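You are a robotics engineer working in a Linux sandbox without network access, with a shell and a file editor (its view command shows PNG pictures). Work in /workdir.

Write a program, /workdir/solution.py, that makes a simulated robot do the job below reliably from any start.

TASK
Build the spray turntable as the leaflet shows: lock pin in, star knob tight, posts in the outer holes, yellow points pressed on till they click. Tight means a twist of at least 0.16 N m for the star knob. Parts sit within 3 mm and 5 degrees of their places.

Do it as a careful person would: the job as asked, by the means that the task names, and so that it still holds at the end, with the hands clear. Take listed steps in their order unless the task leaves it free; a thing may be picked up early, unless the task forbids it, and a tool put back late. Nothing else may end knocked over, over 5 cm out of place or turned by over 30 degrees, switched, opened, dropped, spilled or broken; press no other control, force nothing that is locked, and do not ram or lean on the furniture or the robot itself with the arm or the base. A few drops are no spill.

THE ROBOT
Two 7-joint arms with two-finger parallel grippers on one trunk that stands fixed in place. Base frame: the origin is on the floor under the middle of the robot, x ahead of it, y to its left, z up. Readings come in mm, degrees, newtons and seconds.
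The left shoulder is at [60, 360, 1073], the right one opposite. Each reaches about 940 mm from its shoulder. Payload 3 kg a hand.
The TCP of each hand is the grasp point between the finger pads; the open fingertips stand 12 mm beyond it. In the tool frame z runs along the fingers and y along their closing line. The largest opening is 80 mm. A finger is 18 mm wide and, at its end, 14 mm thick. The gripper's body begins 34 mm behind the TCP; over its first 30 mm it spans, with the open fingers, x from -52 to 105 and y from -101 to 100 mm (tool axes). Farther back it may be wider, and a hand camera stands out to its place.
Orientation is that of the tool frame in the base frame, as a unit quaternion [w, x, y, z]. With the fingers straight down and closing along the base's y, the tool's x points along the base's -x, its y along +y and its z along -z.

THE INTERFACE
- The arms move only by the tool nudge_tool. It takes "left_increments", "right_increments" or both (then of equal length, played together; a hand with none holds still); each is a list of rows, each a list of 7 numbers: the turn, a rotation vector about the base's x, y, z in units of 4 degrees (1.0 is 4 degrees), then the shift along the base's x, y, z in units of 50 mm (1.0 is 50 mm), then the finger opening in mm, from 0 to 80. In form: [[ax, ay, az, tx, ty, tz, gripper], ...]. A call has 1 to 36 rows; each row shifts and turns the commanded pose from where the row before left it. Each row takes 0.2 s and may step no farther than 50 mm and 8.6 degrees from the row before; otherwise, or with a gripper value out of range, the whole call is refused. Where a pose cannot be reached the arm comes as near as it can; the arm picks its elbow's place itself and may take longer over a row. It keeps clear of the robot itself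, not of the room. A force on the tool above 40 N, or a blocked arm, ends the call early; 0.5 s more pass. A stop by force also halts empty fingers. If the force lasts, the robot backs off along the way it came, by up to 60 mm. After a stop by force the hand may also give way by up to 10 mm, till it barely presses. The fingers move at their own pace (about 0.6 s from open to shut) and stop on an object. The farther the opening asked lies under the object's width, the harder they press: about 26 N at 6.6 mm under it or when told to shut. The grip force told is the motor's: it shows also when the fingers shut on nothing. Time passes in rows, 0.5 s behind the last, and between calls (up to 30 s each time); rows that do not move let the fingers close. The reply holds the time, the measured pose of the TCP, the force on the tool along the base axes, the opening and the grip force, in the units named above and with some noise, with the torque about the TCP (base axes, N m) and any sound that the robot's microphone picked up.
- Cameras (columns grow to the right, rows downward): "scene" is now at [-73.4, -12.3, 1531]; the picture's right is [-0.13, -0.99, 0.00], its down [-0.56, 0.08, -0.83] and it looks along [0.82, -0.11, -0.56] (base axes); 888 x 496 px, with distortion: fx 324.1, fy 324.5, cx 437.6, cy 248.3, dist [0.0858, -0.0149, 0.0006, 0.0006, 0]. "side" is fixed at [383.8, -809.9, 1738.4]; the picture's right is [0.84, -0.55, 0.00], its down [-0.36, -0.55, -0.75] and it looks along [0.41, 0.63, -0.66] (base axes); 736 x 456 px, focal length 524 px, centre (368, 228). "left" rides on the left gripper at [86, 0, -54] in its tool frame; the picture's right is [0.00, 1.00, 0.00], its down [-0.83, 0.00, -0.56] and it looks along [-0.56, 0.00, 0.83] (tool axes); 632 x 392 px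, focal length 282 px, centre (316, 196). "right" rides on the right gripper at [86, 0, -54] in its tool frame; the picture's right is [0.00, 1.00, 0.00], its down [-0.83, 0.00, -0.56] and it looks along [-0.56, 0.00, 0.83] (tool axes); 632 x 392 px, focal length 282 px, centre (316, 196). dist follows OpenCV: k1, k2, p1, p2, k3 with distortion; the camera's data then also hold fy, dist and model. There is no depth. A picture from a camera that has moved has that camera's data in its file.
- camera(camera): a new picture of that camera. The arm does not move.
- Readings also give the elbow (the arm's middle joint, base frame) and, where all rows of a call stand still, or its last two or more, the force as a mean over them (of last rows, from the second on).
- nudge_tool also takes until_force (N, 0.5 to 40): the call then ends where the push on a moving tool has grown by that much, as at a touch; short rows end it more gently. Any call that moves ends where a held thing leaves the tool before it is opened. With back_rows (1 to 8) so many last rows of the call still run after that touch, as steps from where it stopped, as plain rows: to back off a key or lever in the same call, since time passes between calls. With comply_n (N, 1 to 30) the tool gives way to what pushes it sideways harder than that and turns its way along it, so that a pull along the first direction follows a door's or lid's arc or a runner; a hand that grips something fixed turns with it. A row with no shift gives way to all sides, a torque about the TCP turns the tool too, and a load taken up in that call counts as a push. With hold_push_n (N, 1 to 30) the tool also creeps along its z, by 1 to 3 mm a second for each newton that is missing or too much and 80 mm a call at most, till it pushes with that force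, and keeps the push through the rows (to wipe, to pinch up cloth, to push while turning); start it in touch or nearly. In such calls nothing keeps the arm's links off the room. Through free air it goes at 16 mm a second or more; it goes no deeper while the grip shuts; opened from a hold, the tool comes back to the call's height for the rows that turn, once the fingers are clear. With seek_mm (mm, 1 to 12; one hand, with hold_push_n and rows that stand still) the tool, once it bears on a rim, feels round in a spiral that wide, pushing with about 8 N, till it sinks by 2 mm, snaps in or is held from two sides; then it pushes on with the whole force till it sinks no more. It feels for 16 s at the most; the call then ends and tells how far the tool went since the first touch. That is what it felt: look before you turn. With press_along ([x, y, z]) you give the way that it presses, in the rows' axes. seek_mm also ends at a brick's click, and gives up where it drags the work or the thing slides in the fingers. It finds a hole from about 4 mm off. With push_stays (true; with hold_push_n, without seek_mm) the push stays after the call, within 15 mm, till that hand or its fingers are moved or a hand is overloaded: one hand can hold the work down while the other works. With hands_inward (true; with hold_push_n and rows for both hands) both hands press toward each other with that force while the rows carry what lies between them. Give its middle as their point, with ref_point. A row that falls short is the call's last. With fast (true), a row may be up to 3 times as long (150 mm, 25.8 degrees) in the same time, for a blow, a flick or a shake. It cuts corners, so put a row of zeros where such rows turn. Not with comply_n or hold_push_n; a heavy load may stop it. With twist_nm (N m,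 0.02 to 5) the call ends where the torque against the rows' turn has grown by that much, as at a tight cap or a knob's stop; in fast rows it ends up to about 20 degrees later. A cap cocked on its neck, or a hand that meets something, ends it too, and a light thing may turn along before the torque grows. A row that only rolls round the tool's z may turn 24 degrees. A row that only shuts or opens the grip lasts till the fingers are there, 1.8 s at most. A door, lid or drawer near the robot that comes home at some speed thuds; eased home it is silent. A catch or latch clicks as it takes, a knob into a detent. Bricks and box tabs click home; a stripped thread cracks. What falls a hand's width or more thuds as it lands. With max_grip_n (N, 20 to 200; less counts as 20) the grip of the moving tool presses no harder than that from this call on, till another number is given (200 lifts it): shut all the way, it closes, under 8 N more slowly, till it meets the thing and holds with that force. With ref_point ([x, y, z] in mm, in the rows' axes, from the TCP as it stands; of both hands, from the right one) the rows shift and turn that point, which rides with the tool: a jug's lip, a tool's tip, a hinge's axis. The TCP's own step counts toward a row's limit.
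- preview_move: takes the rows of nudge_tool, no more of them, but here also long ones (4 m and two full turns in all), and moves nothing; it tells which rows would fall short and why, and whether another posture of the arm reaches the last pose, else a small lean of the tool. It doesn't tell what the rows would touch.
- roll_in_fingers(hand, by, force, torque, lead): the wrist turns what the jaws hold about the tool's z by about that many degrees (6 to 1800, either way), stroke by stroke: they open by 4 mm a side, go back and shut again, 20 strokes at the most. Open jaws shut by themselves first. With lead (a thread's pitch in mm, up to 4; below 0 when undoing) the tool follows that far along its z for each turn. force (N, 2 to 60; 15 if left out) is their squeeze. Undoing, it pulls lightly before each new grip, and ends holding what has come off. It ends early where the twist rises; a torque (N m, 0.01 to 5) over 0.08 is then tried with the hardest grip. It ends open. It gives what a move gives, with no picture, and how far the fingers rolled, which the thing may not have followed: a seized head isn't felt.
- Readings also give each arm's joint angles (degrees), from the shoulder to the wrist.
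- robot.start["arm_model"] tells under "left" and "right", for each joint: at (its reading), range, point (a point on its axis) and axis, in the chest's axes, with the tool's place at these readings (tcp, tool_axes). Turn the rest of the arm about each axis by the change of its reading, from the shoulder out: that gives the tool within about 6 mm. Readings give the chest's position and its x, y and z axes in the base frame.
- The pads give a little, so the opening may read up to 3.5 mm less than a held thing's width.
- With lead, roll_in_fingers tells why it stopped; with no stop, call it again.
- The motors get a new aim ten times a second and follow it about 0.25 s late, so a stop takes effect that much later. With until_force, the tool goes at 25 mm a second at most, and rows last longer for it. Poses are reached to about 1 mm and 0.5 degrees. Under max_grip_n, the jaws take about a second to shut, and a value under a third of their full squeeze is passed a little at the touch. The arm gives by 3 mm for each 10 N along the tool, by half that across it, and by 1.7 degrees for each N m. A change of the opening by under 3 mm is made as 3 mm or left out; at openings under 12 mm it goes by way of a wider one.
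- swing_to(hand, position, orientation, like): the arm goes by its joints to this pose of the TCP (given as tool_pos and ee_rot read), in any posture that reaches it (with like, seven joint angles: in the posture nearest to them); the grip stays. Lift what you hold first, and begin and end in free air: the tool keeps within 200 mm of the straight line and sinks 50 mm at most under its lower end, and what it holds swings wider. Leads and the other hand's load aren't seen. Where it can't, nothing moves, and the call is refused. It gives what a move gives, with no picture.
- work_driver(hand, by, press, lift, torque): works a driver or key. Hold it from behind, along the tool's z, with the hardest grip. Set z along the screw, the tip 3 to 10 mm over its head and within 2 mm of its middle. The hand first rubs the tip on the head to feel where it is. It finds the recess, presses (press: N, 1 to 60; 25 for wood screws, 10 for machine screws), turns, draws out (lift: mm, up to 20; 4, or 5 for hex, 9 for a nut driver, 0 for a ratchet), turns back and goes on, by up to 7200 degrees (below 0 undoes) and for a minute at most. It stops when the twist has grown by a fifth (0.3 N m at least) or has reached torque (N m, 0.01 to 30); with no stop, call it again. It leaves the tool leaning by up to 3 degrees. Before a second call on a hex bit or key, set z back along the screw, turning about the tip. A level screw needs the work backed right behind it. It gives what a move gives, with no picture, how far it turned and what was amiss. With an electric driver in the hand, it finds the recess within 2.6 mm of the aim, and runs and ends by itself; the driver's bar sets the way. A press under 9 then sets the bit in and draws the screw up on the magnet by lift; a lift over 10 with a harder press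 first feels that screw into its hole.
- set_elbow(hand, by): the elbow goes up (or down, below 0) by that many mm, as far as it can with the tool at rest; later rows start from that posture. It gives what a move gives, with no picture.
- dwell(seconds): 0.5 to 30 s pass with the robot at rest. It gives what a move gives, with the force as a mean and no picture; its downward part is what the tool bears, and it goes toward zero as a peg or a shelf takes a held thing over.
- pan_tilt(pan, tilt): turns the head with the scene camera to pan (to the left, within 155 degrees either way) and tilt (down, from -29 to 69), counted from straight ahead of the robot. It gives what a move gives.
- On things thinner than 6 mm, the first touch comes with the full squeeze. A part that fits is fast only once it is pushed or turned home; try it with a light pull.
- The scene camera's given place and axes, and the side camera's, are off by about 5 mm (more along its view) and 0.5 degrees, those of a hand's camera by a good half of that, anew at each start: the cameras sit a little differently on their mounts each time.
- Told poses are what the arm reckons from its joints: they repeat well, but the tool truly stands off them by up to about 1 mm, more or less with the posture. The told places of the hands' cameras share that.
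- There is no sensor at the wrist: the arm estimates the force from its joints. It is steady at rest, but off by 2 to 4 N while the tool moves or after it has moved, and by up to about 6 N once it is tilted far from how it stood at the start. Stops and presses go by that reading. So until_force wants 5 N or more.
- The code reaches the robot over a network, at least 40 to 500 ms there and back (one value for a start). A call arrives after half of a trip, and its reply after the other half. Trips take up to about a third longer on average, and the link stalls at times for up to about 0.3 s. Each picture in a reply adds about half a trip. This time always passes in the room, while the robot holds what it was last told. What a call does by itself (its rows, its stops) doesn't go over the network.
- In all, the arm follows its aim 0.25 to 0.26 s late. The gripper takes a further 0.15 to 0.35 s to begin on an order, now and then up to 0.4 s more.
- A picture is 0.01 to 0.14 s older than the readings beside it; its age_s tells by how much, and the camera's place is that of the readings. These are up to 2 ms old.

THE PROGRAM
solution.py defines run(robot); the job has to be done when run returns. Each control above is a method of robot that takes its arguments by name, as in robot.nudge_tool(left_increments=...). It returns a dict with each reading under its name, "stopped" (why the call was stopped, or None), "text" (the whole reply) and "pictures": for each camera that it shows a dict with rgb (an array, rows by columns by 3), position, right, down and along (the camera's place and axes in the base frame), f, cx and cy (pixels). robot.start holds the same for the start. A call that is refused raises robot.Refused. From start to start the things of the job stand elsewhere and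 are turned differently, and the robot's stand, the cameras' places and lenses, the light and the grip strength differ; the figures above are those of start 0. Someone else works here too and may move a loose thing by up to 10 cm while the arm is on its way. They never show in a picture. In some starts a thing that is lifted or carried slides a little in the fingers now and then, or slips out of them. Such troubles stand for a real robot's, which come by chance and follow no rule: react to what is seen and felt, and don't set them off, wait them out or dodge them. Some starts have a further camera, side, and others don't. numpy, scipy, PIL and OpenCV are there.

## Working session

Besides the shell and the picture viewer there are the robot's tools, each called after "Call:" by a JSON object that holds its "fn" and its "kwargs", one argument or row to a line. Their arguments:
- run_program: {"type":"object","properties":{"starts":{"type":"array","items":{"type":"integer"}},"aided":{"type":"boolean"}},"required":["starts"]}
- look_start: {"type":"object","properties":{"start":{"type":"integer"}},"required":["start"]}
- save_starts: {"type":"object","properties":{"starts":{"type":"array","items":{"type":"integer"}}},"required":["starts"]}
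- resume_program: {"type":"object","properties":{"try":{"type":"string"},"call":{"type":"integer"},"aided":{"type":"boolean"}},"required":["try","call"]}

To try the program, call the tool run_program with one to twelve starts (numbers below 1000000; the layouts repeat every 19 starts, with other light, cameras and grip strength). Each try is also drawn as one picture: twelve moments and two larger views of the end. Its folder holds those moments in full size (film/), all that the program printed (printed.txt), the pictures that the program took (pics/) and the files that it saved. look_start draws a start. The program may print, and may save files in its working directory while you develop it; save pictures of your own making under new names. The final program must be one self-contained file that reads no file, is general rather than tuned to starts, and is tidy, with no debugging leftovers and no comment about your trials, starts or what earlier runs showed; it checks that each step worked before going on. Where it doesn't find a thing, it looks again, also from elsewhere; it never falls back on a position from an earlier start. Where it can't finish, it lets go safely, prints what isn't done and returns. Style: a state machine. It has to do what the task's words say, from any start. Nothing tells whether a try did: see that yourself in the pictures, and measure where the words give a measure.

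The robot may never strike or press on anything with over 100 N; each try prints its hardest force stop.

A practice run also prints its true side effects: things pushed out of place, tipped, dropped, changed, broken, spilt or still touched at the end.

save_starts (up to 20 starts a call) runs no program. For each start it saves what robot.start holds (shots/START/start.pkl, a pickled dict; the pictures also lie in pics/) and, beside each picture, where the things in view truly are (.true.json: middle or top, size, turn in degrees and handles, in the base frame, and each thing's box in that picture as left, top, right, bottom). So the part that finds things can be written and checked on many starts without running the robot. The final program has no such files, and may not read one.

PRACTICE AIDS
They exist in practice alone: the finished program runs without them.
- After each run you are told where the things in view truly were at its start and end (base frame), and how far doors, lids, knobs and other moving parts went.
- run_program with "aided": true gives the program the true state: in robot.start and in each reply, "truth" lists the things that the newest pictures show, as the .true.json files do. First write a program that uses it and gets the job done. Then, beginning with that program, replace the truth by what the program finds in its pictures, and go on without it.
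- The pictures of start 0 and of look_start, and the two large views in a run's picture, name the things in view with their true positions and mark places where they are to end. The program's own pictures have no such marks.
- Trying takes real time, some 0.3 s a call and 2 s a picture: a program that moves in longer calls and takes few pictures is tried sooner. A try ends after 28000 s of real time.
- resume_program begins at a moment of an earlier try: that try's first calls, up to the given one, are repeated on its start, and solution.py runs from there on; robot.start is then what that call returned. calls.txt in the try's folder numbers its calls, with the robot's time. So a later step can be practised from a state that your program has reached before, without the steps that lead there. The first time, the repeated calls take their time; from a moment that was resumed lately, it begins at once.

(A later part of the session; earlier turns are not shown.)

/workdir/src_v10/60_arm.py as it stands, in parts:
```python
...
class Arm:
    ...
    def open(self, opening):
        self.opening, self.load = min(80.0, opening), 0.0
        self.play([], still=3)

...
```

Call:
{"fn": "run_program", "kwargs": {
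  "starts": [122,123,124,126,127,128,129,130,131,132,133,134]
}}

```text
start 122: the program ran to its end; ended at 1586 s after 957 calls; force stops 0; side effects: none; picture: runs/046_start122/film.png
truly, at the start (base frame, mm): nylon roller middle [675.0, 300.0, 990.0], turned -89.0 degrees; nylon roller middle [675.0, 242.0, 990.0], turned -89.0 degrees; nylon roller middle [675.0, 184.0, 990.0], turned -89.0 degrees; nylon roller middle [675.0, 126.0, 990.0], turned -89.0 degrees; bronze bushing middle [745.0, 300.0, 996.0], turned -90.0 degrees; platter middle [880.0, 230.0, 994.0], turned -90.0 degrees; long arm middle [805.0, -480.0, 985.0], turned 0.0 degrees; short arm middle [770.0, -420.0, 985.0], turned 0.0 degrees; thick washer middle [745.0, 242.0, 985.0], turned -90.0 degrees; lock pin middle [745.0, 115.0, 1000.0], turned -90.0 degrees; riser post middle [670.0, -360.0, 999.0], turned -90.0 degrees; riser post middle [726.0, -360.0, 999.0], turned -90.0 degrees; riser post middle [782.0, -360.0, 999.0], turned -90.0 degrees; riser post middle [838.0, -360.0, 999.0], turned -90.0 degrees; star knob middle [745.0, 177.0, 989.0], turned -90.0 degrees; cone point middle [670.0, -297.0, 993.0], turned -90.0 degrees
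truly, at the end (base frame, mm): nylon roller middle [755.0, -23.0, 1008.0], turned 0.0 degrees; nylon roller middle [692.0, -85.0, 1008.0], turned -90.0 degrees; nylon roller middle [754.0, -147.0, 1008.0], turned 180.0 degrees; nylon roller middle [816.0, -85.0, 1008.0], turned 90.0 degrees; bronze bushing middle [754.0, -85.0, 1012.0], turned -118.0 degrees; platter middle [755.0, -85.0, 1040.0], turned -90.0 degrees; long arm middle [754.0, -85.0, 1049.0], turned 90.0 degrees; short arm middle [755.0, -85.0, 1048.0], turned -1.0 degrees; thick washer middle [754.0, -85.0, 1059.0], turned -99.0 degrees; lock pin middle [703.0, -136.0, 1023.0], turned -90.0 degrees; riser post middle [848.0, -87.0, 1065.0], turned -61.0 degrees; riser post middle [755.0, 47.0, 1066.0], turned -60.0 degrees; riser post middle [753.0, -217.0, 1066.0], turned -76.0 degrees; riser post middle [661.0, -83.0, 1065.0], turned -91.0 degrees; star knob middle [755.0, -85.0, 1075.0], turned -80.0 degrees; cone point middle [753.0, -217.0, 1097.0], turned -75.0 degrees
done: roller 1 in its fork
done: roller 2 in its fork
done: roller 3 in its fork
done: roller 4 in its fork
done: bushing on the spindle
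done: platter on the bushing
done: lock pin in
done: long arm in the hub
carry: the part has left the fingers
the short arm stopped 14.8 mm short of its seat
done: short arm in the hub
done: washer on the spindle
the knob holds against 0.69 N m
done: star knob tight
done: post 1 in its outer hole
done: post 2 in its outer hole
done: post 3 in its outer hole
done: post 4 in its outer hole
done: point 1 clicked on
done: point 2 clicked on
done: point 3 clicked on
done: point 4 clicked on
the turntable is built

start 123: the program ran to its end; ended at 2158 s after 1211 calls; force stops 0; side effects: none; picture: runs/046_start123/film.png
truly, at the start (base frame, mm): nylon roller middle [525.0, 300.0, 990.0], turned -89.0 degrees; nylon roller middle [525.0, 242.0, 990.0], turned -89.0 degrees; nylon roller middle [525.0, 184.0, 990.0], turned -89.0 degrees; nylon roller middle [525.0, 126.0, 990.0], turned -89.0 degrees; bronze bushing middle [595.0, 300.0, 996.0], turned -90.0 degrees; platter middle [730.0, 230.0, 994.0], turned -90.0 degrees; long arm middle [655.0, -480.0, 985.0], turned 0.0 degrees; short arm middle [620.0, -420.0, 985.0], turned 0.0 degrees; thick washer middle [595.0, 242.0, 985.0], turned -90.0 degrees; lock pin middle [595.0, 115.0, 1000.0], turned -90.0 degrees; riser post middle [520.0, -360.0, 999.0], turned -90.0 degrees; riser post middle [576.0, -360.0, 999.0], turned -90.0 degrees; riser post middle [632.0, -360.0, 999.0], turned -90.0 degrees; riser post middle [688.0, -360.0, 999.0], turned -90.0 degrees; star knob middle [595.0, 177.0, 989.0], turned -90.0 degrees; cone point middle [520.0, -297.0, 993.0], turned -90.0 degrees
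truly, at the end (base frame, mm): nylon roller middle [605.0, -147.0, 1008.0], turned 180.0 degrees; nylon roller middle [543.0, -85.0, 1008.0], turned 89.0 degrees; nylon roller middle [605.0, -23.0, 1008.0], turned 0.0 degrees; bronze bushing middle [606.0, -85.0, 1012.0], turned -124.0 degrees; platter middle [605.0, -85.0, 1040.0], turned -91.0 degrees; long arm middle [605.0, -85.0, 1048.0], turned 89.0 degrees; short arm middle [605.0, -85.0, 1048.0], turned -1.0 degrees; thick washer middle [605.0, -85.0, 1059.0], turned -81.0 degrees; lock pin middle [553.0, -136.0, 1023.0], turned -104.0 degrees; riser post middle [512.0, -82.0, 1065.0], turned -60.0 degrees; riser post middle [607.0, 47.0, 1065.0], turned -61.0 degrees; riser post middle [699.0, -87.0, 1065.0], turned -77.0 degrees; riser post middle [602.0, -217.0, 1065.0], turned -81.0 degrees; star knob middle [605.0, -85.0, 1075.0], turned -131.0 degrees; cone point middle [699.0, -87.0, 1096.0], turned -74.0 degrees; cone point middle [512.0, -82.0, 1097.0], turned -4.0 degrees
done: roller 1 in its fork
done: roller 2 in its fork
done: roller 3 in its fork
done: roller 4 in its fork
done: bushing on the spindle
done: platter on the bushing
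done: lock pin in
done: long arm in the hub
done: short arm in the hub
done: washer on the spindle
the knob holds against 0.49 N m
done: star knob tight
done: post 1 in its outer hole
done: post 2 in its outer hole
done: post 3 in its outer hole
done: post 4 in its outer hole
done: point 1 clicked on
done: point 2 clicked on
approach: the point is not where it was
done: point 3 clicked on
no grasp suits the point as it lies
align: the post is not seen in its hole
done: post 4 in its outer hole
align: the post is not seen in its hole
done: post 4 in its outer hole
align: the post is not seen in its hole
done: post 4 in its outer hole
align: the post is not seen in its hole
done: post 4 in its outer hole
align: the post is not seen in its hole
done: post 4 in its outer hole
done: point 4 clicked on
the turntable is built

start 124: the program ran to its end; ended at 1438 s after 751 calls; force stops 0; side effects: none; picture: runs/046_start124/film.png
truly, at the start (base frame, mm): nylon roller middle [525.0, 250.0, 990.0], turned -89.0 degrees; nylon roller middle [525.0, 192.0, 990.0], turned -89.0 degrees; nylon roller middle [525.0, 134.0, 990.0], turned -89.0 degrees; nylon roller middle [525.0, 76.0, 990.0], turned -89.0 degrees; bronze bushing middle [595.0, 250.0, 996.0], turned -90.0 degrees; platter middle [730.0, 180.0, 994.0], turned -90.0 degrees; long arm middle [655.0, -530.0, 985.0], turned 0.0 degrees; short arm middle [620.0, -470.0, 985.0], turned 0.0 degrees; thick washer middle [595.0, 192.0, 985.0], turned -90.0 degrees; lock pin middle [595.0, 65.0, 1000.0], turned -90.0 degrees; riser post middle [520.0, -410.0, 999.0], turned -90.0 degrees; riser post middle [576.0, -410.0, 999.0], turned -90.0 degrees; riser post middle [632.0, -410.0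, 999.0], turned -90.0 degrees; riser post middle [688.0, -410.0, 999.0], turned -90.0 degrees; star knob middle [595.0, 127.0, 989.0], turned -90.0 degrees; cone point middle [520.0, -347.0, 993.0], turned -90.0 degrees
truly, at the end (base frame, mm): nylon roller middle [543.0, -135.0, 1008.0], turned 90.0 degrees; nylon roller middle [605.0, -198.0, 1008.0], turned 0.0 degrees; nylon roller middle [605.0, -73.0, 1008.0], turned 0.0 degrees; nylon roller middle [668.0, -135.0, 1008.0], turned -90.0 degrees; bronze bushing middle [605.0, -135.0, 1012.0], turned -129.0 degrees; platter middle [605.0, -135.0, 1040.0], turned -89.0 degrees; long arm middle [605.0, -135.0, 1049.0], turned 90.0 degrees; short arm middle [605.0, -135.0, 1048.0], turned 0.0 degrees; thick washer middle [605.0, -135.0, 1059.0], turned -75.0 degrees; lock pin middle [553.0, -187.0, 1023.0], turned -119.0 degrees; riser post middle [511.0, -135.0, 1065.0], turned -61.0 degrees; riser post middle [605.0, -267.0, 1066.0], turned -75.0 degrees; riser post middle [604.0, -3.0, 1066.0], turned -60.0 degrees; riser post middle [698.0, -136.0, 1066.0], turned -76.0 degrees; star knob middle [605.0, -135.0, 1075.0], turned -80.0 degrees; cone point middle [698.0, -136.0, 1097.0], turned -83.0 degrees
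done: roller 1 in its fork
done: roller 2 in its fork
done: roller 3 in its fork
done: roller 4 in its fork
done: bushing on the spindle
done: platter on the bushing
done: lock pin in
done: long arm in the hub
done: short arm in the hub
done: washer on the spindle
the knob holds against 0.58 N m
done: star knob tight
done: post 1 in its outer hole
done: post 2 in its outer hole
done: post 3 in its outer hole
done: post 4 in its outer hole
done: point 1 clicked on
done: point 2 clicked on
approach: the point is not where it was
done: point 3 clicked on
no grasp suits the point as it lies
done: point 4 clicked on
the turntable is built

start 126: the program ran to its end; ended at 1258 s after 759 calls; force stops 0; side effects: none; picture: runs/046_start126/film.png
truly, at the start (base frame, mm): nylon roller middle [625.0, 350.0, 990.0], turned -89.0 degrees; nylon roller middle [625.0, 292.0, 990.0], turned -89.0 degrees; nylon roller middle [625.0, 234.0, 990.0], turned -89.0 degrees; nylon roller middle [625.0, 176.0, 990.0], turned -89.0 degrees; bronze bushing middle [695.0, 350.0, 996.0], turned -90.0 degrees; platter middle [830.0, 280.0, 994.0], turned -90.0 degrees; long arm middle [755.0, -430.0, 985.0], turned 0.0 degrees; short arm middle [720.0, -370.0, 985.0], turned 0.0 degrees; thick washer middle [695.0, 292.0, 985.0], turned -90.0 degrees; lock pin middle [695.0, 165.0, 1000.0], turned -90.0 degrees; riser post middle [620.0, -310.0, 999.0], turned -90.0 degrees; riser post middle [676.0, -310.0, 999.0], turned -90.0 degrees; riser post middle [732.0, -310.0, 999.0], turned -90.0 degrees; riser post middle [788.0, -310.0, 999.0], turned -90.0 degrees; star knob middle [695.0, 227.0, 989.0], turned -90.0 degrees; cone point middle [620.0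, -247.0, 993.0], turned -90.0 degrees
truly, at the end (base frame, mm): nylon roller middle [705.0, 27.0, 1008.0], turned 0.0 degrees; nylon roller middle [705.0, -97.0, 1008.0], turned 180.0 degrees; nylon roller middle [642.0, -35.0, 1008.0], turned 88.0 degrees; nylon roller middle [767.0, -36.0, 1008.0], turned -89.0 degrees; bronze bushing middle [705.0, -35.0, 1012.0], turned -112.0 degrees; platter middle [705.0, -35.0, 1040.0], turned -90.0 degrees; long arm middle [705.0, -35.0, 1048.0], turned 90.0 degrees; short arm middle [705.0, -35.0, 1048.0], turned 179.0 degrees; thick washer middle [705.0, -36.0, 1059.0], turned -99.0 degrees; lock pin middle [653.0, -86.0, 1023.0], turned -91.0 degrees; riser post middle [611.0, -34.0, 1065.0], turned -91.0 degrees; riser post middle [798.0, -36.0, 1065.0], turned -60.0 degrees; riser post middle [705.0, -168.0, 1065.0], turned -78.0 degrees; riser post middle [705.0, 97.0, 1065.0], turned -72.0 degrees; star knob middle [705.0, -35.0, 1075.0], turned -132.0 degrees; cone point middle [798.0, -36.0, 1097.0], turned -72.0 degrees
done: roller 1 in its fork
done: roller 2 in its fork
done: roller 3 in its fork
done: roller 4 in its fork
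done: bushing on the spindle
done: platter on the bushing
done: lock pin in
done: long arm in the hub
done: short arm in the hub
done: washer on the spindle
the knob holds against 0.53 N m
done: star knob tight
done: post 1 in its outer hole
done: post 2 in its outer hole
done: post 3 in its outer hole
done: post 4 in its outer hole
done: point 1 clicked on
done: point 2 clicked on
done: point 3 clicked on
done: point 4 clicked on
the turntable is built

start 127: the program ran to its end; ended at 1490 s after 937 calls; force stops 0; side effects: none; picture: runs/046_start127/film.png
truly, at the start (base frame, mm): nylon roller middle [675.0, 350.0, 990.0], turned -89.0 degrees; nylon roller middle [675.0, 292.0, 990.0], turned -89.0 degrees; nylon roller middle [675.0, 234.0, 990.0], turned -89.0 degrees; nylon roller middle [675.0, 176.0, 990.0], turned -89.0 degrees; bronze bushing middle [745.0, 350.0, 996.0], turned -90.0 degrees; platter middle [880.0, 280.0, 994.0], turned -90.0 degrees; long arm middle [805.0, -430.0, 985.0], turned 0.0 degrees; short arm middle [770.0, -370.0, 985.0], turned 0.0 degrees; thick washer middle [745.0, 292.0, 985.0], turned -90.0 degrees; lock pin middle [745.0, 165.0, 1000.0], turned -90.0 degrees; riser post middle [670.0, -310.0, 999.0], turned -90.0 degrees; riser post middle [726.0, -310.0, 999.0], turned -90.0 degrees; riser post middle [782.0, -310.0, 999.0], turned -90.0 degrees; riser post middle [838.0, -310.0, 999.0], turned -90.0 degrees; star knob middle [745.0, 227.0, 989.0], turned -90.0 degrees; cone point middle [670.0, -247.0, 993.0], turned -90.0 degrees
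truly, at the end (base frame, mm): nylon roller middle [817.0, -35.0, 1008.0], turned 90.0 degrees; nylon roller middle [755.0, 26.0, 1008.0], turned -180.0 degrees; nylon roller middle [693.0, -35.0, 1008.0], turned -90.0 degrees; nylon roller middle [754.0, -97.0, 1008.0], turned 180.0 degrees; bronze bushing middle [755.0, -35.0, 1012.0], turned -120.0 degrees; platter middle [756.0, -35.0, 1040.0], turned -92.0 degrees; long arm middle [755.0, -35.0, 1049.0], turned 88.0 degrees; short arm middle [755.0, -35.0, 1049.0], turned 179.0 degrees; thick washer middle [755.0, -35.0, 1059.0], turned -120.0 degrees; lock pin middle [703.0, -86.0, 1023.0], turned -79.0 degrees; riser post middle [751.0, -168.0, 1066.0], turned -77.0 degrees; riser post middle [849.0, -38.0, 1066.0], turned -61.0 degrees; riser post middle [661.0, -33.0, 1066.0], turned -61.0 degrees; riser post middle [760.0, 97.0, 1066.0], turned -62.0 degrees; star knob middle [755.0, -35.0, 1075.0], turned -62.0 degrees; cone point middle [849.0, -38.0, 1097.0], turned -68.0 degrees
done: roller 1 in its fork
done: roller 2 in its fork
done: roller 3 in its fork
done: roller 4 in its fork
done: bushing on the spindle
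done: platter on the bushing
done: lock pin in
done: long arm in the hub
done: short arm in the hub
done: washer on the spindle
carry: the part has left the fingers
the knob holds against 0.57 N m
done: star knob tight
done: post 1 in its outer hole
done: post 2 in its outer hole
done: post 3 in its outer hole
done: post 4 in its outer hole
done: point 1 clicked on
done: point 2 clicked on
done: point 3 clicked on
done: point 4 clicked on
the turntable is built

start 128: the program ran to its end; ended at 1590 s after 988 calls; force stops 0; side effects: tt post1 on the floor; picture: runs/046_start128/film.png
truly, at the start (base frame, mm): nylon roller middle [525.0, 250.0, 990.0], turned -89.0 degrees; nylon roller middle [525.0, 192.0, 990.0], turned -89.0 degrees; nylon roller middle [525.0, 134.0, 990.0], turned -89.0 degrees; nylon roller middle [525.0, 76.0, 990.0], turned -89.0 degrees; bronze bushing middle [595.0, 250.0, 996.0], turned -90.0 degrees; platter middle [730.0, 180.0, 994.0], turned -90.0 degrees; long arm middle [655.0, -530.0, 985.0], turned 0.0 degrees; short arm middle [620.0, -470.0, 985.0], turned 0.0 degrees; thick washer middle [595.0, 192.0, 985.0], turned -90.0 degrees; lock pin middle [595.0, 65.0, 1000.0], turned -90.0 degrees; riser post middle [520.0, -410.0, 999.0], turned -90.0 degrees; riser post middle [576.0, -410.0, 999.0], turned -90.0 degrees; riser post middle [632.0, -410.0, 999.0], turned -90.0 degrees; riser post middle [688.0, -410.0, 999.0], turned -90.0 degrees; star knob middle [595.0, 127.0, 989.0], turned -90.0 degrees; cone point middle [520.0, -347.0, 993.0], turned -90.0 degrees
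truly, at the end (base frame, mm): nylon roller middle [540.0, -132.0, 1008.0], turned 88.0 degrees; nylon roller middle [601.0, -195.0, 1008.0], turned 179.0 degrees; nylon roller middle [603.0, -71.0, 1008.0], turned -1.0 degrees; nylon roller middle [663.0, -135.0, 1008.0], turned -90.0 degrees; bronze bushing middle [602.0, -133.0, 1012.0], turned -114.0 degrees; platter middle [601.0, -133.0, 1040.0], turned -91.0 degrees; long arm middle [601.0, -133.0, 1049.0], turned 88.0 degrees; short arm middle [602.0, -133.0, 1048.0], turned -2.0 degrees; thick washer middle [601.0, -133.0, 1059.0], turned -67.0 degrees; lock pin middle [549.0, -183.0, 1023.0], turned -124.0 degrees; riser post middle [515.0, -410.0, 986.0], turned -1.0 degrees; riser post middle [517.0, -232.0, 10.0], turned 112.0 degrees; riser post middle [702.0, -72.0, 986.0], turned 78.0 degrees; riser post middle [695.0, -135.0, 1066.0], turned 108.0 degrees; star knob middle [602.0, -133.0, 1075.0], turned -82.0 degrees; cone point middle [514.0, -344.0, 993.0], turned -91.0 degrees
done: roller 1 in its fork
done: roller 2 in its fork
done: roller 3 in its fork
done: roller 4 in its fork
done: bushing on the spindle
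done: platter on the bushing
done: lock pin in
done: long arm in the hub
done: short arm in the hub
done: washer on the spindle
the knob holds against 0.65 N m
done: star knob tight
done: post 1 in its outer hole
done: post 2 in its outer hole
done: post 3 in its outer hole
carry: the part has left the fingers
carry: the part has left the fingers
carry: the part has left the fingers
carry: the part has left the fingers
carry: the part has left the fingers
carry: the part has left the fingers
no grasp suits the post as it lies
no grasp suits the post as it lies
no grasp suits the post as it lies
no grasp suits the post as it lies
no grasp suits the post as it lies
no grasp suits the post as it lies
no grasp suits the post as it lies
no grasp suits the post as it lies
giving up: post 4 in its outer hole did not work in 14 tries
not done: post 4 in its outer hole; point 1 clicked on; point 2 clicked on; point 3 clicked on; point 4 clicked on

start 129: the program ran to its end; ended at 1532 s after 963 calls; force stops 0; side effects: none; picture: runs/046_start129/film.png
truly, at the start (base frame, mm): nylon roller middle [625.0, 300.0, 990.0], turned -89.0 degrees; nylon roller middle [625.0, 242.0, 990.0], turned -89.0 degrees; nylon roller middle [625.0, 184.0, 990.0], turned -89.0 degrees; nylon roller middle [625.0, 126.0, 990.0], turned -89.0 degrees; bronze bushing middle [695.0, 300.0, 996.0], turned -90.0 degrees; platter middle [830.0, 230.0, 994.0], turned -90.0 degrees; long arm middle [755.0, -480.0, 985.0], turned 0.0 degrees; short arm middle [720.0, -420.0, 985.0], turned 0.0 degrees; thick washer middle [695.0, 242.0, 985.0], turned -90.0 degrees; lock pin middle [695.0, 115.0, 1000.0], turned -90.0 degrees; riser post middle [620.0, -360.0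, 999.0], turned -90.0 degrees; riser post middle [676.0, -360.0, 999.0], turned -90.0 degrees; riser post middle [732.0, -360.0, 999.0], turned -90.0 degrees; riser post middle [788.0, -360.0, 999.0], turned -90.0 degrees; star knob middle [695.0, 177.0, 989.0], turned -90.0 degrees; cone point middle [620.0, -297.0, 993.0], turned -90.0 degrees
truly, at the end (base frame, mm): nylon roller middle [705.0, -23.0, 1008.0], turned 180.0 degrees; nylon roller middle [643.0, -85.0, 1008.0], turned -90.0 degrees; nylon roller middle [705.0, -147.0, 1008.0], turned 0.0 degrees; nylon roller middle [767.0, -86.0, 1008.0], turned -90.0 degrees; bronze bushing middle [705.0, -85.0, 1012.0], turned -98.0 degrees; platter middle [706.0, -85.0, 1040.0], turned -92.0 degrees; long arm middle [705.0, -85.0, 1049.0], turned 88.0 degrees; short arm middle [705.0, -85.0, 1048.0], turned 178.0 degrees; thick washer middle [705.0, -85.0, 1059.0], turned -98.0 degrees; lock pin middle [653.0, -136.0, 1023.0], turned -103.0 degrees; riser post middle [709.0, 47.0, 1066.0], turned -62.0 degrees; riser post middle [612.0, -82.0, 1065.0], turned -62.0 degrees; riser post middle [701.0, -217.0, 1066.0], turned -77.0 degrees; riser post middle [800.0, -89.0, 1065.0], turned -93.0 degrees; star knob middle [705.0, -85.0, 1075.0], turned -84.0 degrees; cone point middle [800.0, -89.0, 1097.0], turned -66.0 degrees
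verify: the roller is not seen to be home
done: roller 1 in its fork
done: roller 2 in its fork
done: roller 3 in its fork
done: roller 4 in its fork
done: bushing on the spindle
approach: the platter is not where it was
approach: the platter is not where it was
done: platter on the bushing
done: lock pin in
done: long arm in the hub
done: short arm in the hub
done: washer on the spindle
the knob holds against 0.78 N m
done: star knob tight
done: post 1 in its outer hole
done: post 2 in its outer hole
done: post 3 in its outer hole
done: post 4 in its outer hole
done: point 1 clicked on
done: point 2 clicked on
done: point 3 clicked on
done: point 4 clicked on
the turntable is built

start 130: the program ran to its end; ended at 1356 s after 787 calls; force stops 0; side effects: none; picture: runs/046_start130/film.png
truly, at the start (base frame, mm): nylon roller middle [575.0, 400.0, 990.0], turned -89.0 degrees; nylon roller middle [575.0, 342.0, 990.0], turned -89.0 degrees; nylon roller middle [575.0, 284.0, 990.0], turned -89.0 degrees; nylon roller middle [575.0, 226.0, 990.0], turned -89.0 degrees; bronze bushing middle [645.0, 400.0, 996.0], turned -90.0 degrees; platter middle [780.0, 330.0, 994.0], turned -90.0 degrees; long arm middle [705.0, -380.0, 985.0], turned 0.0 degrees; short arm middle [670.0, -320.0, 985.0], turned 0.0 degrees; thick washer middle [645.0, 342.0, 985.0], turned -90.0 degrees; lock pin middle [645.0, 215.0, 1000.0], turned -90.0 degrees; riser post middle [570.0, -260.0, 999.0], turned -90.0 degrees; riser post middle [626.0, -260.0, 999.0], turned -90.0 degrees; riser post middle [682.0, -260.0, 999.0], turned -90.0 degrees; riser post middle [738.0, -260.0, 999.0], turned -90.0 degrees; star knob middle [645.0, 277.0, 989.0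], turned -90.0 degrees; cone point middle [570.0, -197.0, 993.0], turned -90.0 degrees
truly, at the end (base frame, mm): nylon roller middle [655.0, 77.0, 1008.0], turned 0.0 degrees; nylon roller middle [718.0, 14.0, 1008.0], turned 90.0 degrees; nylon roller middle [655.0, -48.0, 1008.0], turned 0.0 degrees; nylon roller middle [593.0, 15.0, 1008.0], turned -90.0 degrees; bronze bushing middle [656.0, 15.0, 1012.0], turned -125.0 degrees; platter middle [655.0, 15.0, 1040.0], turned -91.0 degrees; long arm middle [655.0, 15.0, 1048.0], turned 89.0 degrees; short arm middle [655.0, 15.0, 1048.0], turned 178.0 degrees; thick washer middle [655.0, 15.0, 1059.0], turned -94.0 degrees; lock pin middle [603.0, -36.0, 1023.0], turned -79.0 degrees; riser post middle [658.0, 147.0, 1065.0], turned -61.0 degrees; riser post middle [653.0, -117.0, 1065.0], turned -74.0 degrees; riser post middle [561.0, 17.0, 1065.0], turned -62.0 degrees; riser post middle [749.0, 13.0, 1065.0], turned -92.0 degrees; star knob middle [655.0, 15.0, 1075.0], turned -130.0 degrees; cone point middle [749.0, 13.0, 1096.0], turned -92.0 degrees
done: roller 1 in its fork
done: roller 2 in its fork
done: roller 3 in its fork
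done: roller 4 in its fork
done: bushing on the spindle
done: platter on the bushing
done: lock pin in
done: long arm in the hub
done: short arm in the hub
done: washer on the spindle
the knob holds against 0.49 N m
done: star knob tight
done: post 1 in its outer hole
done: post 2 in its outer hole
done: post 3 in its outer hole
done: post 4 in its outer hole
done: point 1 clicked on
done: point 2 clicked on
done: point 3 clicked on
done: point 4 clicked on
the turntable is built

start 131: the program ran to its end; ended at 1393 s after 776 calls; force stops 0; side effects: none; picture: runs/046_start131/film.png
truly, at the start (base frame, mm): nylon roller middle [575.0, 300.0, 990.0], turned -89.0 degrees; nylon roller middle [575.0, 242.0, 990.0], turned -89.0 degrees; nylon roller middle [575.0, 184.0, 990.0], turned -89.0 degrees; nylon roller middle [575.0, 126.0, 990.0], turned -89.0 degrees; bronze bushing middle [645.0, 300.0, 996.0], turned -90.0 degrees; platter middle [780.0, 230.0, 994.0], turned -90.0 degrees; long arm middle [705.0, -480.0, 985.0], turned 0.0 degrees; short arm middle [670.0, -420.0, 985.0], turned 0.0 degrees; thick washer middle [645.0, 242.0, 985.0], turned -90.0 degrees; lock pin middle [645.0, 115.0, 1000.0], turned -90.0 degrees; riser post middle [570.0, -360.0, 999.0], turned -90.0 degrees; riser post middle [626.0, -360.0, 999.0], turned -90.0 degrees; riser post middle [682.0, -360.0, 999.0], turned -90.0 degrees; riser post middle [738.0, -360.0, 999.0], turned -90.0 degrees; star knob middle [645.0, 177.0, 989.0], turned -90.0 degrees; cone point middle [570.0, -297.0, 993.0], turned -90.0 degrees
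truly, at the end (base frame, mm): nylon roller middle [655.0, -23.0, 1008.0], turned 180.0 degrees; nylon roller middle [593.0, -85.0, 1008.0], turned -90.0 degrees; nylon roller middle [655.0, -147.0, 1008.0], turned 0.0 degrees; nylon roller middle [717.0, -86.0, 1008.0], turned -89.0 degrees; bronze bushing middle [655.0, -85.0, 1012.0], turned -115.0 degrees; platter middle [655.0, -85.0, 1040.0], turned -91.0 degrees; long arm middle [655.0, -85.0, 1049.0], turned 89.0 degrees; short arm middle [655.0, -85.0, 1048.0], turned -1.0 degrees; thick washer middle [656.0, -86.0, 1059.0], turned -71.0 degrees; lock pin middle [603.0, -136.0, 1023.0], turned -79.0 degrees; riser post middle [658.0, 46.0, 1066.0], turned -61.0 degrees; riser post middle [562.0, -83.0, 1066.0], turned -61.0 degrees; riser post middle [652.0, -218.0, 1066.0], turned -76.0 degrees; riser post middle [750.0, -88.0, 1065.0], turned -90.0 degrees; star knob middle [655.0, -85.0, 1075.0], turned -80.0 degrees; cone point middle [750.0, -88.0, 1097.0], turned -66.0 degrees
done: roller 1 in its fork
done: roller 2 in its fork
done: roller 3 in its fork
done: roller 4 in its fork
done: bushing on the spindle
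carry: the part has left the fingers
done: platter on the bushing
done: lock pin in
done: long arm in the hub
done: short arm in the hub
done: washer on the spindle
the knob holds against 0.73 N m
done: star knob tight
done: post 1 in its outer hole
done: post 2 in its outer hole
done: post 3 in its outer hole
done: post 4 in its outer hole
done: point 1 clicked on
done: point 2 clicked on
done: point 3 clicked on
done: point 4 clicked on
the turntable is built

start 132: the program ran to its end; ended at 1622 s after 934 calls; force stops 0; side effects: none; picture: runs/046_start132/film.png
truly, at the start (base frame, mm): nylon roller middle [625.0, 300.0, 990.0], turned -89.0 degrees; nylon roller middle [625.0, 242.0, 990.0], turned -89.0 degrees; nylon roller middle [625.0, 184.0, 990.0], turned -89.0 degrees; nylon roller middle [625.0, 126.0, 990.0], turned -89.0 degrees; bronze bushing middle [695.0, 300.0, 996.0], turned -90.0 degrees; platter middle [830.0, 230.0, 994.0], turned -90.0 degrees; long arm middle [755.0, -480.0, 985.0], turned 0.0 degrees; short arm middle [720.0, -420.0, 985.0], turned 0.0 degrees; thick washer middle [695.0, 242.0, 985.0], turned -90.0 degrees; lock pin middle [695.0, 115.0, 1000.0], turned -90.0 degrees; riser post middle [620.0, -360.0, 999.0], turned -90.0 degrees; riser post middle [676.0, -360.0, 999.0], turned -90.0 degrees; riser post middle [732.0, -360.0, 999.0], turned -90.0 degrees; riser post middle [788.0, -360.0, 999.0], turned -90.0 degrees; star knob middle [695.0, 177.0, 989.0], turned -90.0 degrees; cone point middle [620.0, -297.0, 993.0], turned -90.0 degrees
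truly, at the end (base frame, mm): nylon roller middle [705.0, -23.0, 1008.0], turned 0.0 degrees; nylon roller middle [643.0, -85.0, 1008.0], turned -90.0 degrees; nylon roller middle [705.0, -147.0, 1008.0], turned 180.0 degrees; nylon roller middle [767.0, -85.0, 1008.0], turned -90.0 degrees; bronze bushing middle [705.0, -85.0, 1012.0], turned -124.0 degrees; platter middle [704.0, -84.0, 1040.0], turned -90.0 degrees; long arm middle [704.0, -84.0, 1048.0], turned 90.0 degrees; short arm middle [704.0, -84.0, 1048.0], turned 179.0 degrees; thick washer middle [705.0, -84.0, 1059.0], turned -103.0 degrees; lock pin middle [653.0, -136.0, 1023.0], turned -102.0 degrees; riser post middle [704.0, 47.0, 1065.0], turned -60.0 degrees; riser post middle [798.0, -86.0, 1065.0], turned 178.0 degrees; riser post middle [704.0, -217.0, 1065.0], turned -75.0 degrees; riser post middle [611.0, -83.0, 1065.0], turned -60.0 degrees; star knob middle [705.0, -85.0, 1075.0], turned -133.0 degrees; cone point middle [704.0, 47.0, 1097.0], turned -70.0 degrees
done: roller 1 in its fork
done: roller 2 in its fork
done: roller 3 in its fork
done: roller 4 in its fork
done: bushing on the spindle
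done: platter on the bushing
done: lock pin in
done: long arm in the hub
done: short arm in the hub
done: washer on the spindle
the knob holds against 0.47 N m
done: star knob tight
done: post 1 in its outer hole
done: post 2 in its outer hole
done: post 3 in its outer hole
done: post 4 in its outer hole
done: point 1 clicked on
approach: the point is not where it was
done: point 2 clicked on
done: point 3 clicked on
done: point 4 clicked on
the turntable is built

start 133: the program ran to its end; ended at 2309 s after 1135 calls; force stops 0; side effects: none; picture: runs/046_start133/film.png
truly, at the start (base frame, mm): nylon roller middle [675.0, 300.0, 990.0], turned -89.0 degrees; nylon roller middle [675.0, 242.0, 990.0], turned -89.0 degrees; nylon roller middle [675.0, 184.0, 990.0], turned -89.0 degrees; nylon roller middle [675.0, 126.0, 990.0], turned -89.0 degrees; bronze bushing middle [745.0, 300.0, 996.0], turned -90.0 degrees; platter middle [880.0, 230.0, 994.0], turned -90.0 degrees; long arm middle [805.0, -480.0, 985.0], turned 0.0 degrees; short arm middle [770.0, -420.0, 985.0], turned 0.0 degrees; thick washer middle [745.0, 242.0, 985.0], turned -90.0 degrees; lock pin middle [745.0, 115.0, 1000.0], turned -90.0 degrees; riser post middle [670.0, -360.0, 999.0], turned -90.0 degrees; riser post middle [726.0, -360.0, 999.0], turned -90.0 degrees; riser post middle [782.0, -360.0, 999.0], turned -90.0 degrees; riser post middle [838.0, -360.0, 999.0], turned -90.0 degrees; star knob middle [745.0, 177.0, 989.0], turned -90.0 degrees; cone point middle [670.0, -297.0, 993.0], turned -90.0 degrees
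truly, at the end (base frame, mm): nylon roller middle [693.0, -85.0, 1008.0], turned 90.0 degrees; nylon roller middle [755.0, -24.0, 1008.0], turned 0.0 degrees; nylon roller middle [754.0, -148.0, 1008.0], turned 179.0 degrees; nylon roller middle [817.0, -86.0, 1008.0], turned 89.0 degrees; bronze bushing middle [754.0, -86.0, 1012.0], turned -112.0 degrees; platter middle [755.0, -86.0, 1040.0], turned -92.0 degrees; long arm middle [755.0, -86.0, 1048.0], turned 88.0 degrees; short arm middle [755.0, -86.0, 1048.0], turned 177.0 degrees; thick washer middle [755.0, -85.0, 1059.0], turned -101.0 degrees; lock pin middle [703.0, -136.0, 1023.0], turned -79.0 degrees; riser post middle [848.0, -90.0, 1065.0], turned 87.0 degrees; riser post middle [749.0, -218.0, 1065.0], turned -79.0 degrees; riser post middle [760.0, 46.0, 1065.0], turned -48.0 degrees; riser post middle [660.0, -82.0, 1065.0], turned -92.0 degrees; star knob middle [755.0, -85.0, 1075.0], turned -126.0 degrees; cone point middle [760.0, 46.0, 1097.0], turned -72.0 degrees
done: roller 1 in its fork
the roller stopped 22.9 mm short of its seat
the roller stopped 23.1 mm short of its seat
the roller stopped 17.9 mm short of its seat
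the roller stopped 17.6 mm short of its seat
the roller stopped 22.4 mm short of its seat
insert: the roller does not go home
done: roller 2 in its fork
done: roller 3 in its fork
no grasp suits the roller as it lies
no grasp suits the roller as it lies
done: roller 4 in its fork
done: bushing on the spindle
approach: the platter is not where it was
approach: the platter is not where it was
done: platter on the bushing
done: lock pin in
done: long arm in the hub
done: short arm in the hub
done: washer on the spindle
the knob holds against 0.47 N m
done: star knob tight
done: post 1 in its outer hole
done: post 2 in its outer hole
done: post 3 in its outer hole
done: post 4 in its outer hole
done: point 1 clicked on
approach: the point is not where it was
done: point 2 clicked on
done: point 3 clicked on
done: point 4 clicked on
the turntable is built

start 134: the program ran to its end; ended at 1336 s after 748 calls; force stops 0; side effects: none; picture: runs/046_start134/film.png
truly, at the start (base frame, mm): nylon roller middle [525.0, 350.0, 990.0], turned -89.0 degrees; nylon roller middle [525.0, 292.0, 990.0], turned -89.0 degrees; nylon roller middle [525.0, 234.0, 990.0], turned -89.0 degrees; nylon roller middle [525.0, 176.0, 990.0], turned -89.0 degrees; bronze bushing middle [595.0, 350.0, 996.0], turned -90.0 degrees; platter middle [730.0, 280.0, 994.0], turned -90.0 degrees; long arm middle [655.0, -430.0, 985.0], turned 0.0 degrees; short arm middle [620.0, -370.0, 985.0], turned 0.0 degrees; thick washer middle [595.0, 292.0, 985.0], turned -90.0 degrees; lock pin middle [595.0, 165.0, 1000.0], turned -90.0 degrees; riser post middle [520.0, -310.0, 999.0], turned -90.0 degrees; riser post middle [576.0, -310.0, 999.0], turned -90.0 degrees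; riser post middle [632.0, -310.0, 999.0], turned -90.0 degrees; riser post middle [688.0, -310.0, 999.0], turned -90.0 degrees; star knob middle [595.0, 227.0, 989.0], turned -90.0 degrees; cone point middle [520.0, -247.0, 993.0], turned -90.0 degrees
truly, at the end (base frame, mm): nylon roller middle [667.0, -35.0, 1008.0], turned -90.0 degrees; nylon roller middle [605.0, -97.0, 1008.0], turned -180.0 degrees; nylon roller middle [543.0, -35.0, 1008.0], turned 90.0 degrees; nylon roller middle [605.0, 27.0, 1008.0], turned 0.0 degrees; bronze bushing middle [605.0, -35.0, 1012.0], turned -127.0 degrees; platter middle [605.0, -34.0, 1040.0], turned -89.0 degrees; long arm middle [605.0, -35.0, 1049.0], turned 90.0 degrees; short arm middle [605.0, -35.0, 1048.0], turned 1.0 degrees; thick washer middle [605.0, -36.0, 1059.0], turned -91.0 degrees; lock pin middle [554.0, -87.0, 1023.0], turned -90.0 degrees; riser post middle [512.0, -36.0, 1065.0], turned -60.0 degrees; riser post middle [606.0, -168.0, 1066.0], turned -76.0 degrees; riser post middle [604.0, 97.0, 1066.0], turned -45.0 degrees; riser post middle [699.0, -34.0, 1066.0], turned -75.0 degrees; star knob middle [605.0, -35.0, 1075.0], turned -79.0 degrees; cone point middle [604.0, 97.0, 1097.0], turned -53.0 degrees
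done: roller 1 in its fork
done: roller 2 in its fork
done: roller 3 in its fork
done: roller 4 in its fork
done: bushing on the spindle
done: platter on the bushing
done: lock pin in
approach: the long arm is not where it was
done: long arm in the hub
done: short arm in the hub
done: washer on the spindle
the knob holds against 0.63 N m
done: star knob tight
done: post 1 in its outer hole
done: post 2 in its outer hole
done: post 3 in its outer hole
done: post 4 in its outer hole
done: point 1 clicked on
done: point 2 clicked on
done: point 3 clicked on
done: point 4 clicked on
the turntable is built
```

```bash
cd /workdir && ls runs/046_start128 && ls runs/046_start128/pics | wc -l && ls runs/046_start128/film && tail -n 420 runs/046_start128/calls.txt | cut -c1-170 | awk 'NR%1==0' | grep -n -i -E "left the|stopped|camera" | head -90
```

```text
calls.txt
film
film.png
pics
printed.txt
solution.py
346
00_0s.png
01_50s.png
02_106s.png
03_149s.png
04_236s.png
05_377s.png
06_580s.png
07_760s.png
08_935s.png
09_1095s.png
10_1347s.png
11_1590s.png
15:583 1030.9 s camera
19:587 1034.9 s camera
25:593 1041.0 s camera
29:597 1048.7 s camera
33:601 1052.8 s camera
37:605 1056.8 s camera
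40:608 1064.8 s camera
52:620 1082.9 s camera
56:624 1087.0 s camera
60:628 1091.1 s camera
66:634 1102.5 s camera
70:638 1106.1 s camera
74:642 1109.8 s camera
78:646 1114.0 s camera
82:650 1117.3 s camera
88:656 1130.0 s camera
92:660 1133.5 s camera
96:664 1137.1 s camera
100:668 1141.2 s camera
104:672 1145.8 s camera
108:676 1157.1 s camera
112:680 1161.2 s camera
116:684 1165.3 s camera
119:687 1174.5 s camera
134:702 1195.5 s camera
138:706 1199.5 s camera
142:710 1203.6 s camera
146:714 1211.3 s camera
150:718 1215.4 s camera
154:722 1219.6 s camera
157:725 1233.4 s camera
174:742 1257.1 s camera
178:746 1261.2 s camera
182:750 1265.2 s camera
186:754 1271.5 s camera
190:758 1275.6 s camera
194:762 1279.7 s camera
197:765 1288.0 s camera
213:781 1309.8 s camera
217:785 1313.9 s camera
221:789 1318.0 s camera
225:793 1328.4 s camera
229:797 1332.5 s camera
233:801 1336.6 s camera
237:805 1348.0 s camera
241:809 1352.0 s camera
245:813 1356.1 s camera
251:819 1367.7 s camera
255:823 1371.3 s camera
259:827 1375.0 s camera
263:831 1379.2 s camera
267:835 1383.7 s camera
273:841 1395.9 s camera
277:845 1399.5 s camera
281:849 1403.2 s camera
285:853 1407.4 s camera
289:857 1412.0 s camera
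293:861 1419.9 s camera
297:865 1424.0 s camera
301:869 1428.1 s camera
305:873 1436.0 s camera
309:877 1439.4 s camera
313:881 1443.6 s camera
317:885 1450.2 s camera
321:889 1454.6 s camera
325:893 1458.6 s camera
329:897 1465.7 s camera
333:901 1469.8 s camera
337:905 1473.8 s camera
343:911 1486.8 s camera
347:915 1490.3 s camera
351:919 1494.1 s camera
355:923 1498.2 s camera
359:927 1502.1 s camera
365:933 1514.8 s camera
369:937 1518.3 s camera
373:941 1522.1 s camera
377:945 1526.3 s camera
381:949 1530.8 s camera
385:953 1538.4 s camera
389:957 1542.5 s camera
393:961 1546.6 s camera
397:965 1553.2 s camera
401:969 1557.2 s camera
405:973 1561.3 s camera
409:977 1569.2 s camera
413:981 1572.7 s camera
417:985 1576.7 s camera
```

View /workdir/runs/046_start128/film.png

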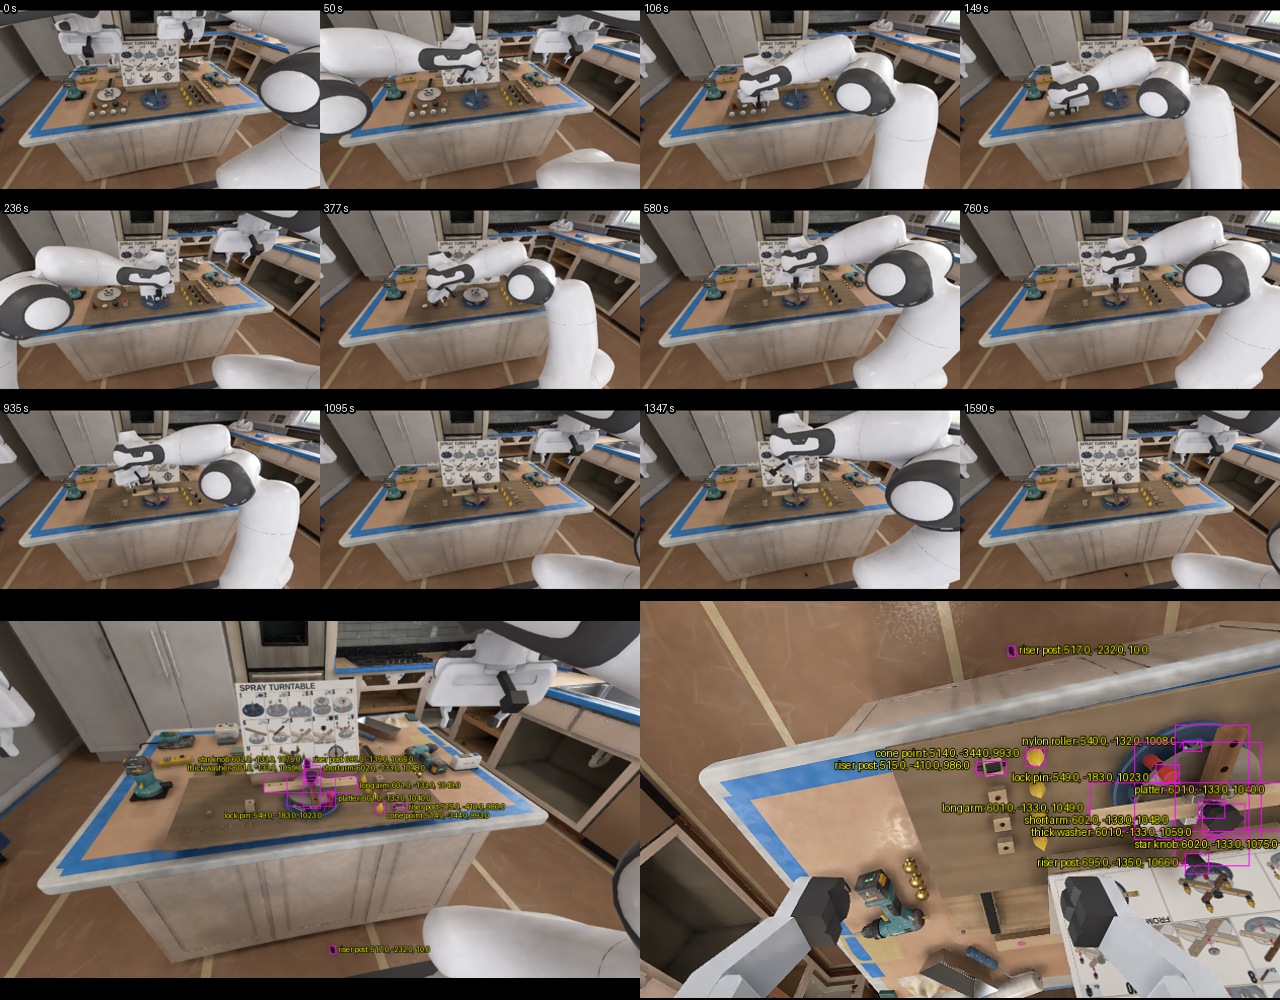

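```bash
cd /workdir && sed -n 520,625p runs/046_start128/calls.txt | cut -c1-100 | grep -v "nudge_tool$" | head -60; ls runs/046_start128/pics | grep png | sed -n 60,125p | tr '\n' ' '
```

```text
526 954.9 s camera
529 959.2 s camera
534 964.5 s camera
537 969.4 s camera
556 993.6 s camera
560 997.7 s camera
564 1001.7 s camera
567 1008.3 s camera
583 1030.9 s camera
587 1034.9 s camera
593 1041.0 s camera
597 1048.7 s camera
601 1052.8 s camera
605 1056.8 s camera
608 1064.8 s camera
620 1082.9 s camera
624 1087.0 s camera
293_right.png 298_right.png 301_right.png 310_right.png 317_right.png 323_right.png 326_right.png 336_right.png 338_right.png 346_right.png 351_right.png 357_left.png 369_left.png 377_left.png 382_left.png 387_right.png 402_right.png 406_right.png 511_right.png 515_right.png 519_right.png 523_right.png 526_right.png 535_right.png 541_right.png 546_right.png 549_right.png 558_right.png 563_right.png 569_right.png 572_right.png 581_right.png 584_right.png 589_right.png 592_right.png 612_right.png 616_right.png 620_right.png 623_right.png 639_right.png 643_right.png 650_right.png 654_right.png 658_right.png 662_right.png 665_right.png 677_right.png 681_right.png 685_right.png 692_left.png 696_left.png 700_left.png 704_left.png 708_left.png 714_right.png 718_right.png 722_right.png 726_right.png 730_right.png 735_right.png 739_right.png 743_right.png 746_right.png 761_right.png 765_right.png 769_right.png 
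```

```bash
cd /workdir && python3 - <<'EOF'
from PIL import Image, ImageDraw
names="523 526 535 541 546 549 558 563 569 572 581 584 589 592 612 616 620 623 639 643".split()
W,H=474,294
im=Image.new('RGB',(W*4,H*5))
for i,n in enumerate(names):
    p=Image.open(f'runs/046_start128/pics/{n}_right.png').convert('RGB').resize((W,H))
    ImageDraw.Draw(p).text((4,4),n,fill=(255,255,0))
    im.paste(p,((i%4)*W,(i//4)*H))
im.save('/tmp/m128.png')
EOF
sed -n 455,560p runs/046_start128/calls.txt | cut -c1-140 | tr '\n' ';' | cut -c1-3500
```

```text
455 844.9 s nudge_tool;456 846.1 s nudge_tool;457 847.5 s nudge_tool;458 847.6 s camera;459 848.8 s nudge_tool;460 854.8 s nudge_tool;461 855.6 s nudge_tool;462 855.7 s camera;463 856.6 s nudge_tool;464 858.8 s nudge_tool;465 859.6 s nudge_tool;466 859.7 s camera;467 860.7 s nudge_tool;468 862.9 s nudge_tool;469 863.7 s nudge_tool;470 863.8 s camera;471 866.5 s nudge_tool;472 870.9 s nudge_tool;473 871.0 s camera;474 872.2 s nudge_tool;475 873.2 s nudge_tool;476 876.2 s nudge_tool;477 877.2 s nudge_tool;478 879.0 s nudge_tool;479 880.2 s nudge_tool;480 881.5 s nudge_tool;481 884.7 s nudge_tool;482 884.8 s camera;483 886.0 s nudge_tool;484 887.0 s nudge_tool;485 889.2 s nudge_tool;486 897.0 s nudge_tool;487 897.1 s camera;488 898.3 s nudge_tool;489 899.7 s nudge_tool;490 900.9 s nudge_tool;491 902.3 s nudge_tool;492 902.4 s camera;493 903.7 s nudge_tool;494 907.3 s nudge_tool;495 907.4 s camera;496 908.5 s nudge_tool;497 911.5 s nudge_tool;498 912.5 s nudge_tool;499 913.5 s nudge_tool;500 915.4 s nudge_tool;501 916.6 s nudge_tool;502 917.8 s nudge_tool;503 923.0 s nudge_tool;504 923.2 s camera;505 924.5 s nudge_tool;506 925.5 s nudge_tool;507 926.5 s nudge_tool;508 929.5 s nudge_tool;509 929.6 s camera;510 930.7 s nudge_tool;511 932.3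 s nudge_tool;512 933.5 s nudge_tool;513 935.0 s nudge_tool;514 935.1 s camera;515 936.3 s nudge_tool;516 941.9 s nudge_tool;517 942.1 s camera;518 943.2 s nudge_tool;519 946.2 s nudge_tool;520 947.2 s nudge_tool;521 948.2 s nudge_tool;522 950.0 s nudge_tool;523 951.3 s nudge_tool;524 952.5 s nudge_tool;525 954.7 s nudge_tool;526 954.9 s camera;527 956.1 s nudge_tool;528 959.1 s nudge_tool;529 959.2 s camera;530 960.3 s nudge_tool;531 961.7 s nudge_tool;532 963.0 s nudge_tool;533 964.4 s nudge_tool;534 964.5 s camera;535 965.7 s nudge_tool;536 969.3 s nudge_tool;537 969.4 s camera;538 970.5 s nudge_tool;539 971.5 s nudge_tool;540 972.5 s nudge_tool;541 973.5 s nudge_tool;542 976.5 s nudge_tool;543 977.6 s nudge_tool;544 978.6 s nudge_tool;545 979.6 s nudge_tool;546 980.6 s nudge_tool;547 981.6 s nudge_tool;548 983.4 s nudge_tool;549 984.6 s nudge_tool;550 985.9 s nudge_tool;551 987.5 s nudge_tool;552 989.7 s nudge_tool;553 990.7 s nudge_tool;554 992.7 s nudge_tool;555 993.5 s nudge_tool;556 993.6 s camera;557 994.6 s nudge_tool;558 996.8 s nudge_tool;559 997.6 s nudge_tool;560 997.7 s camera;
```

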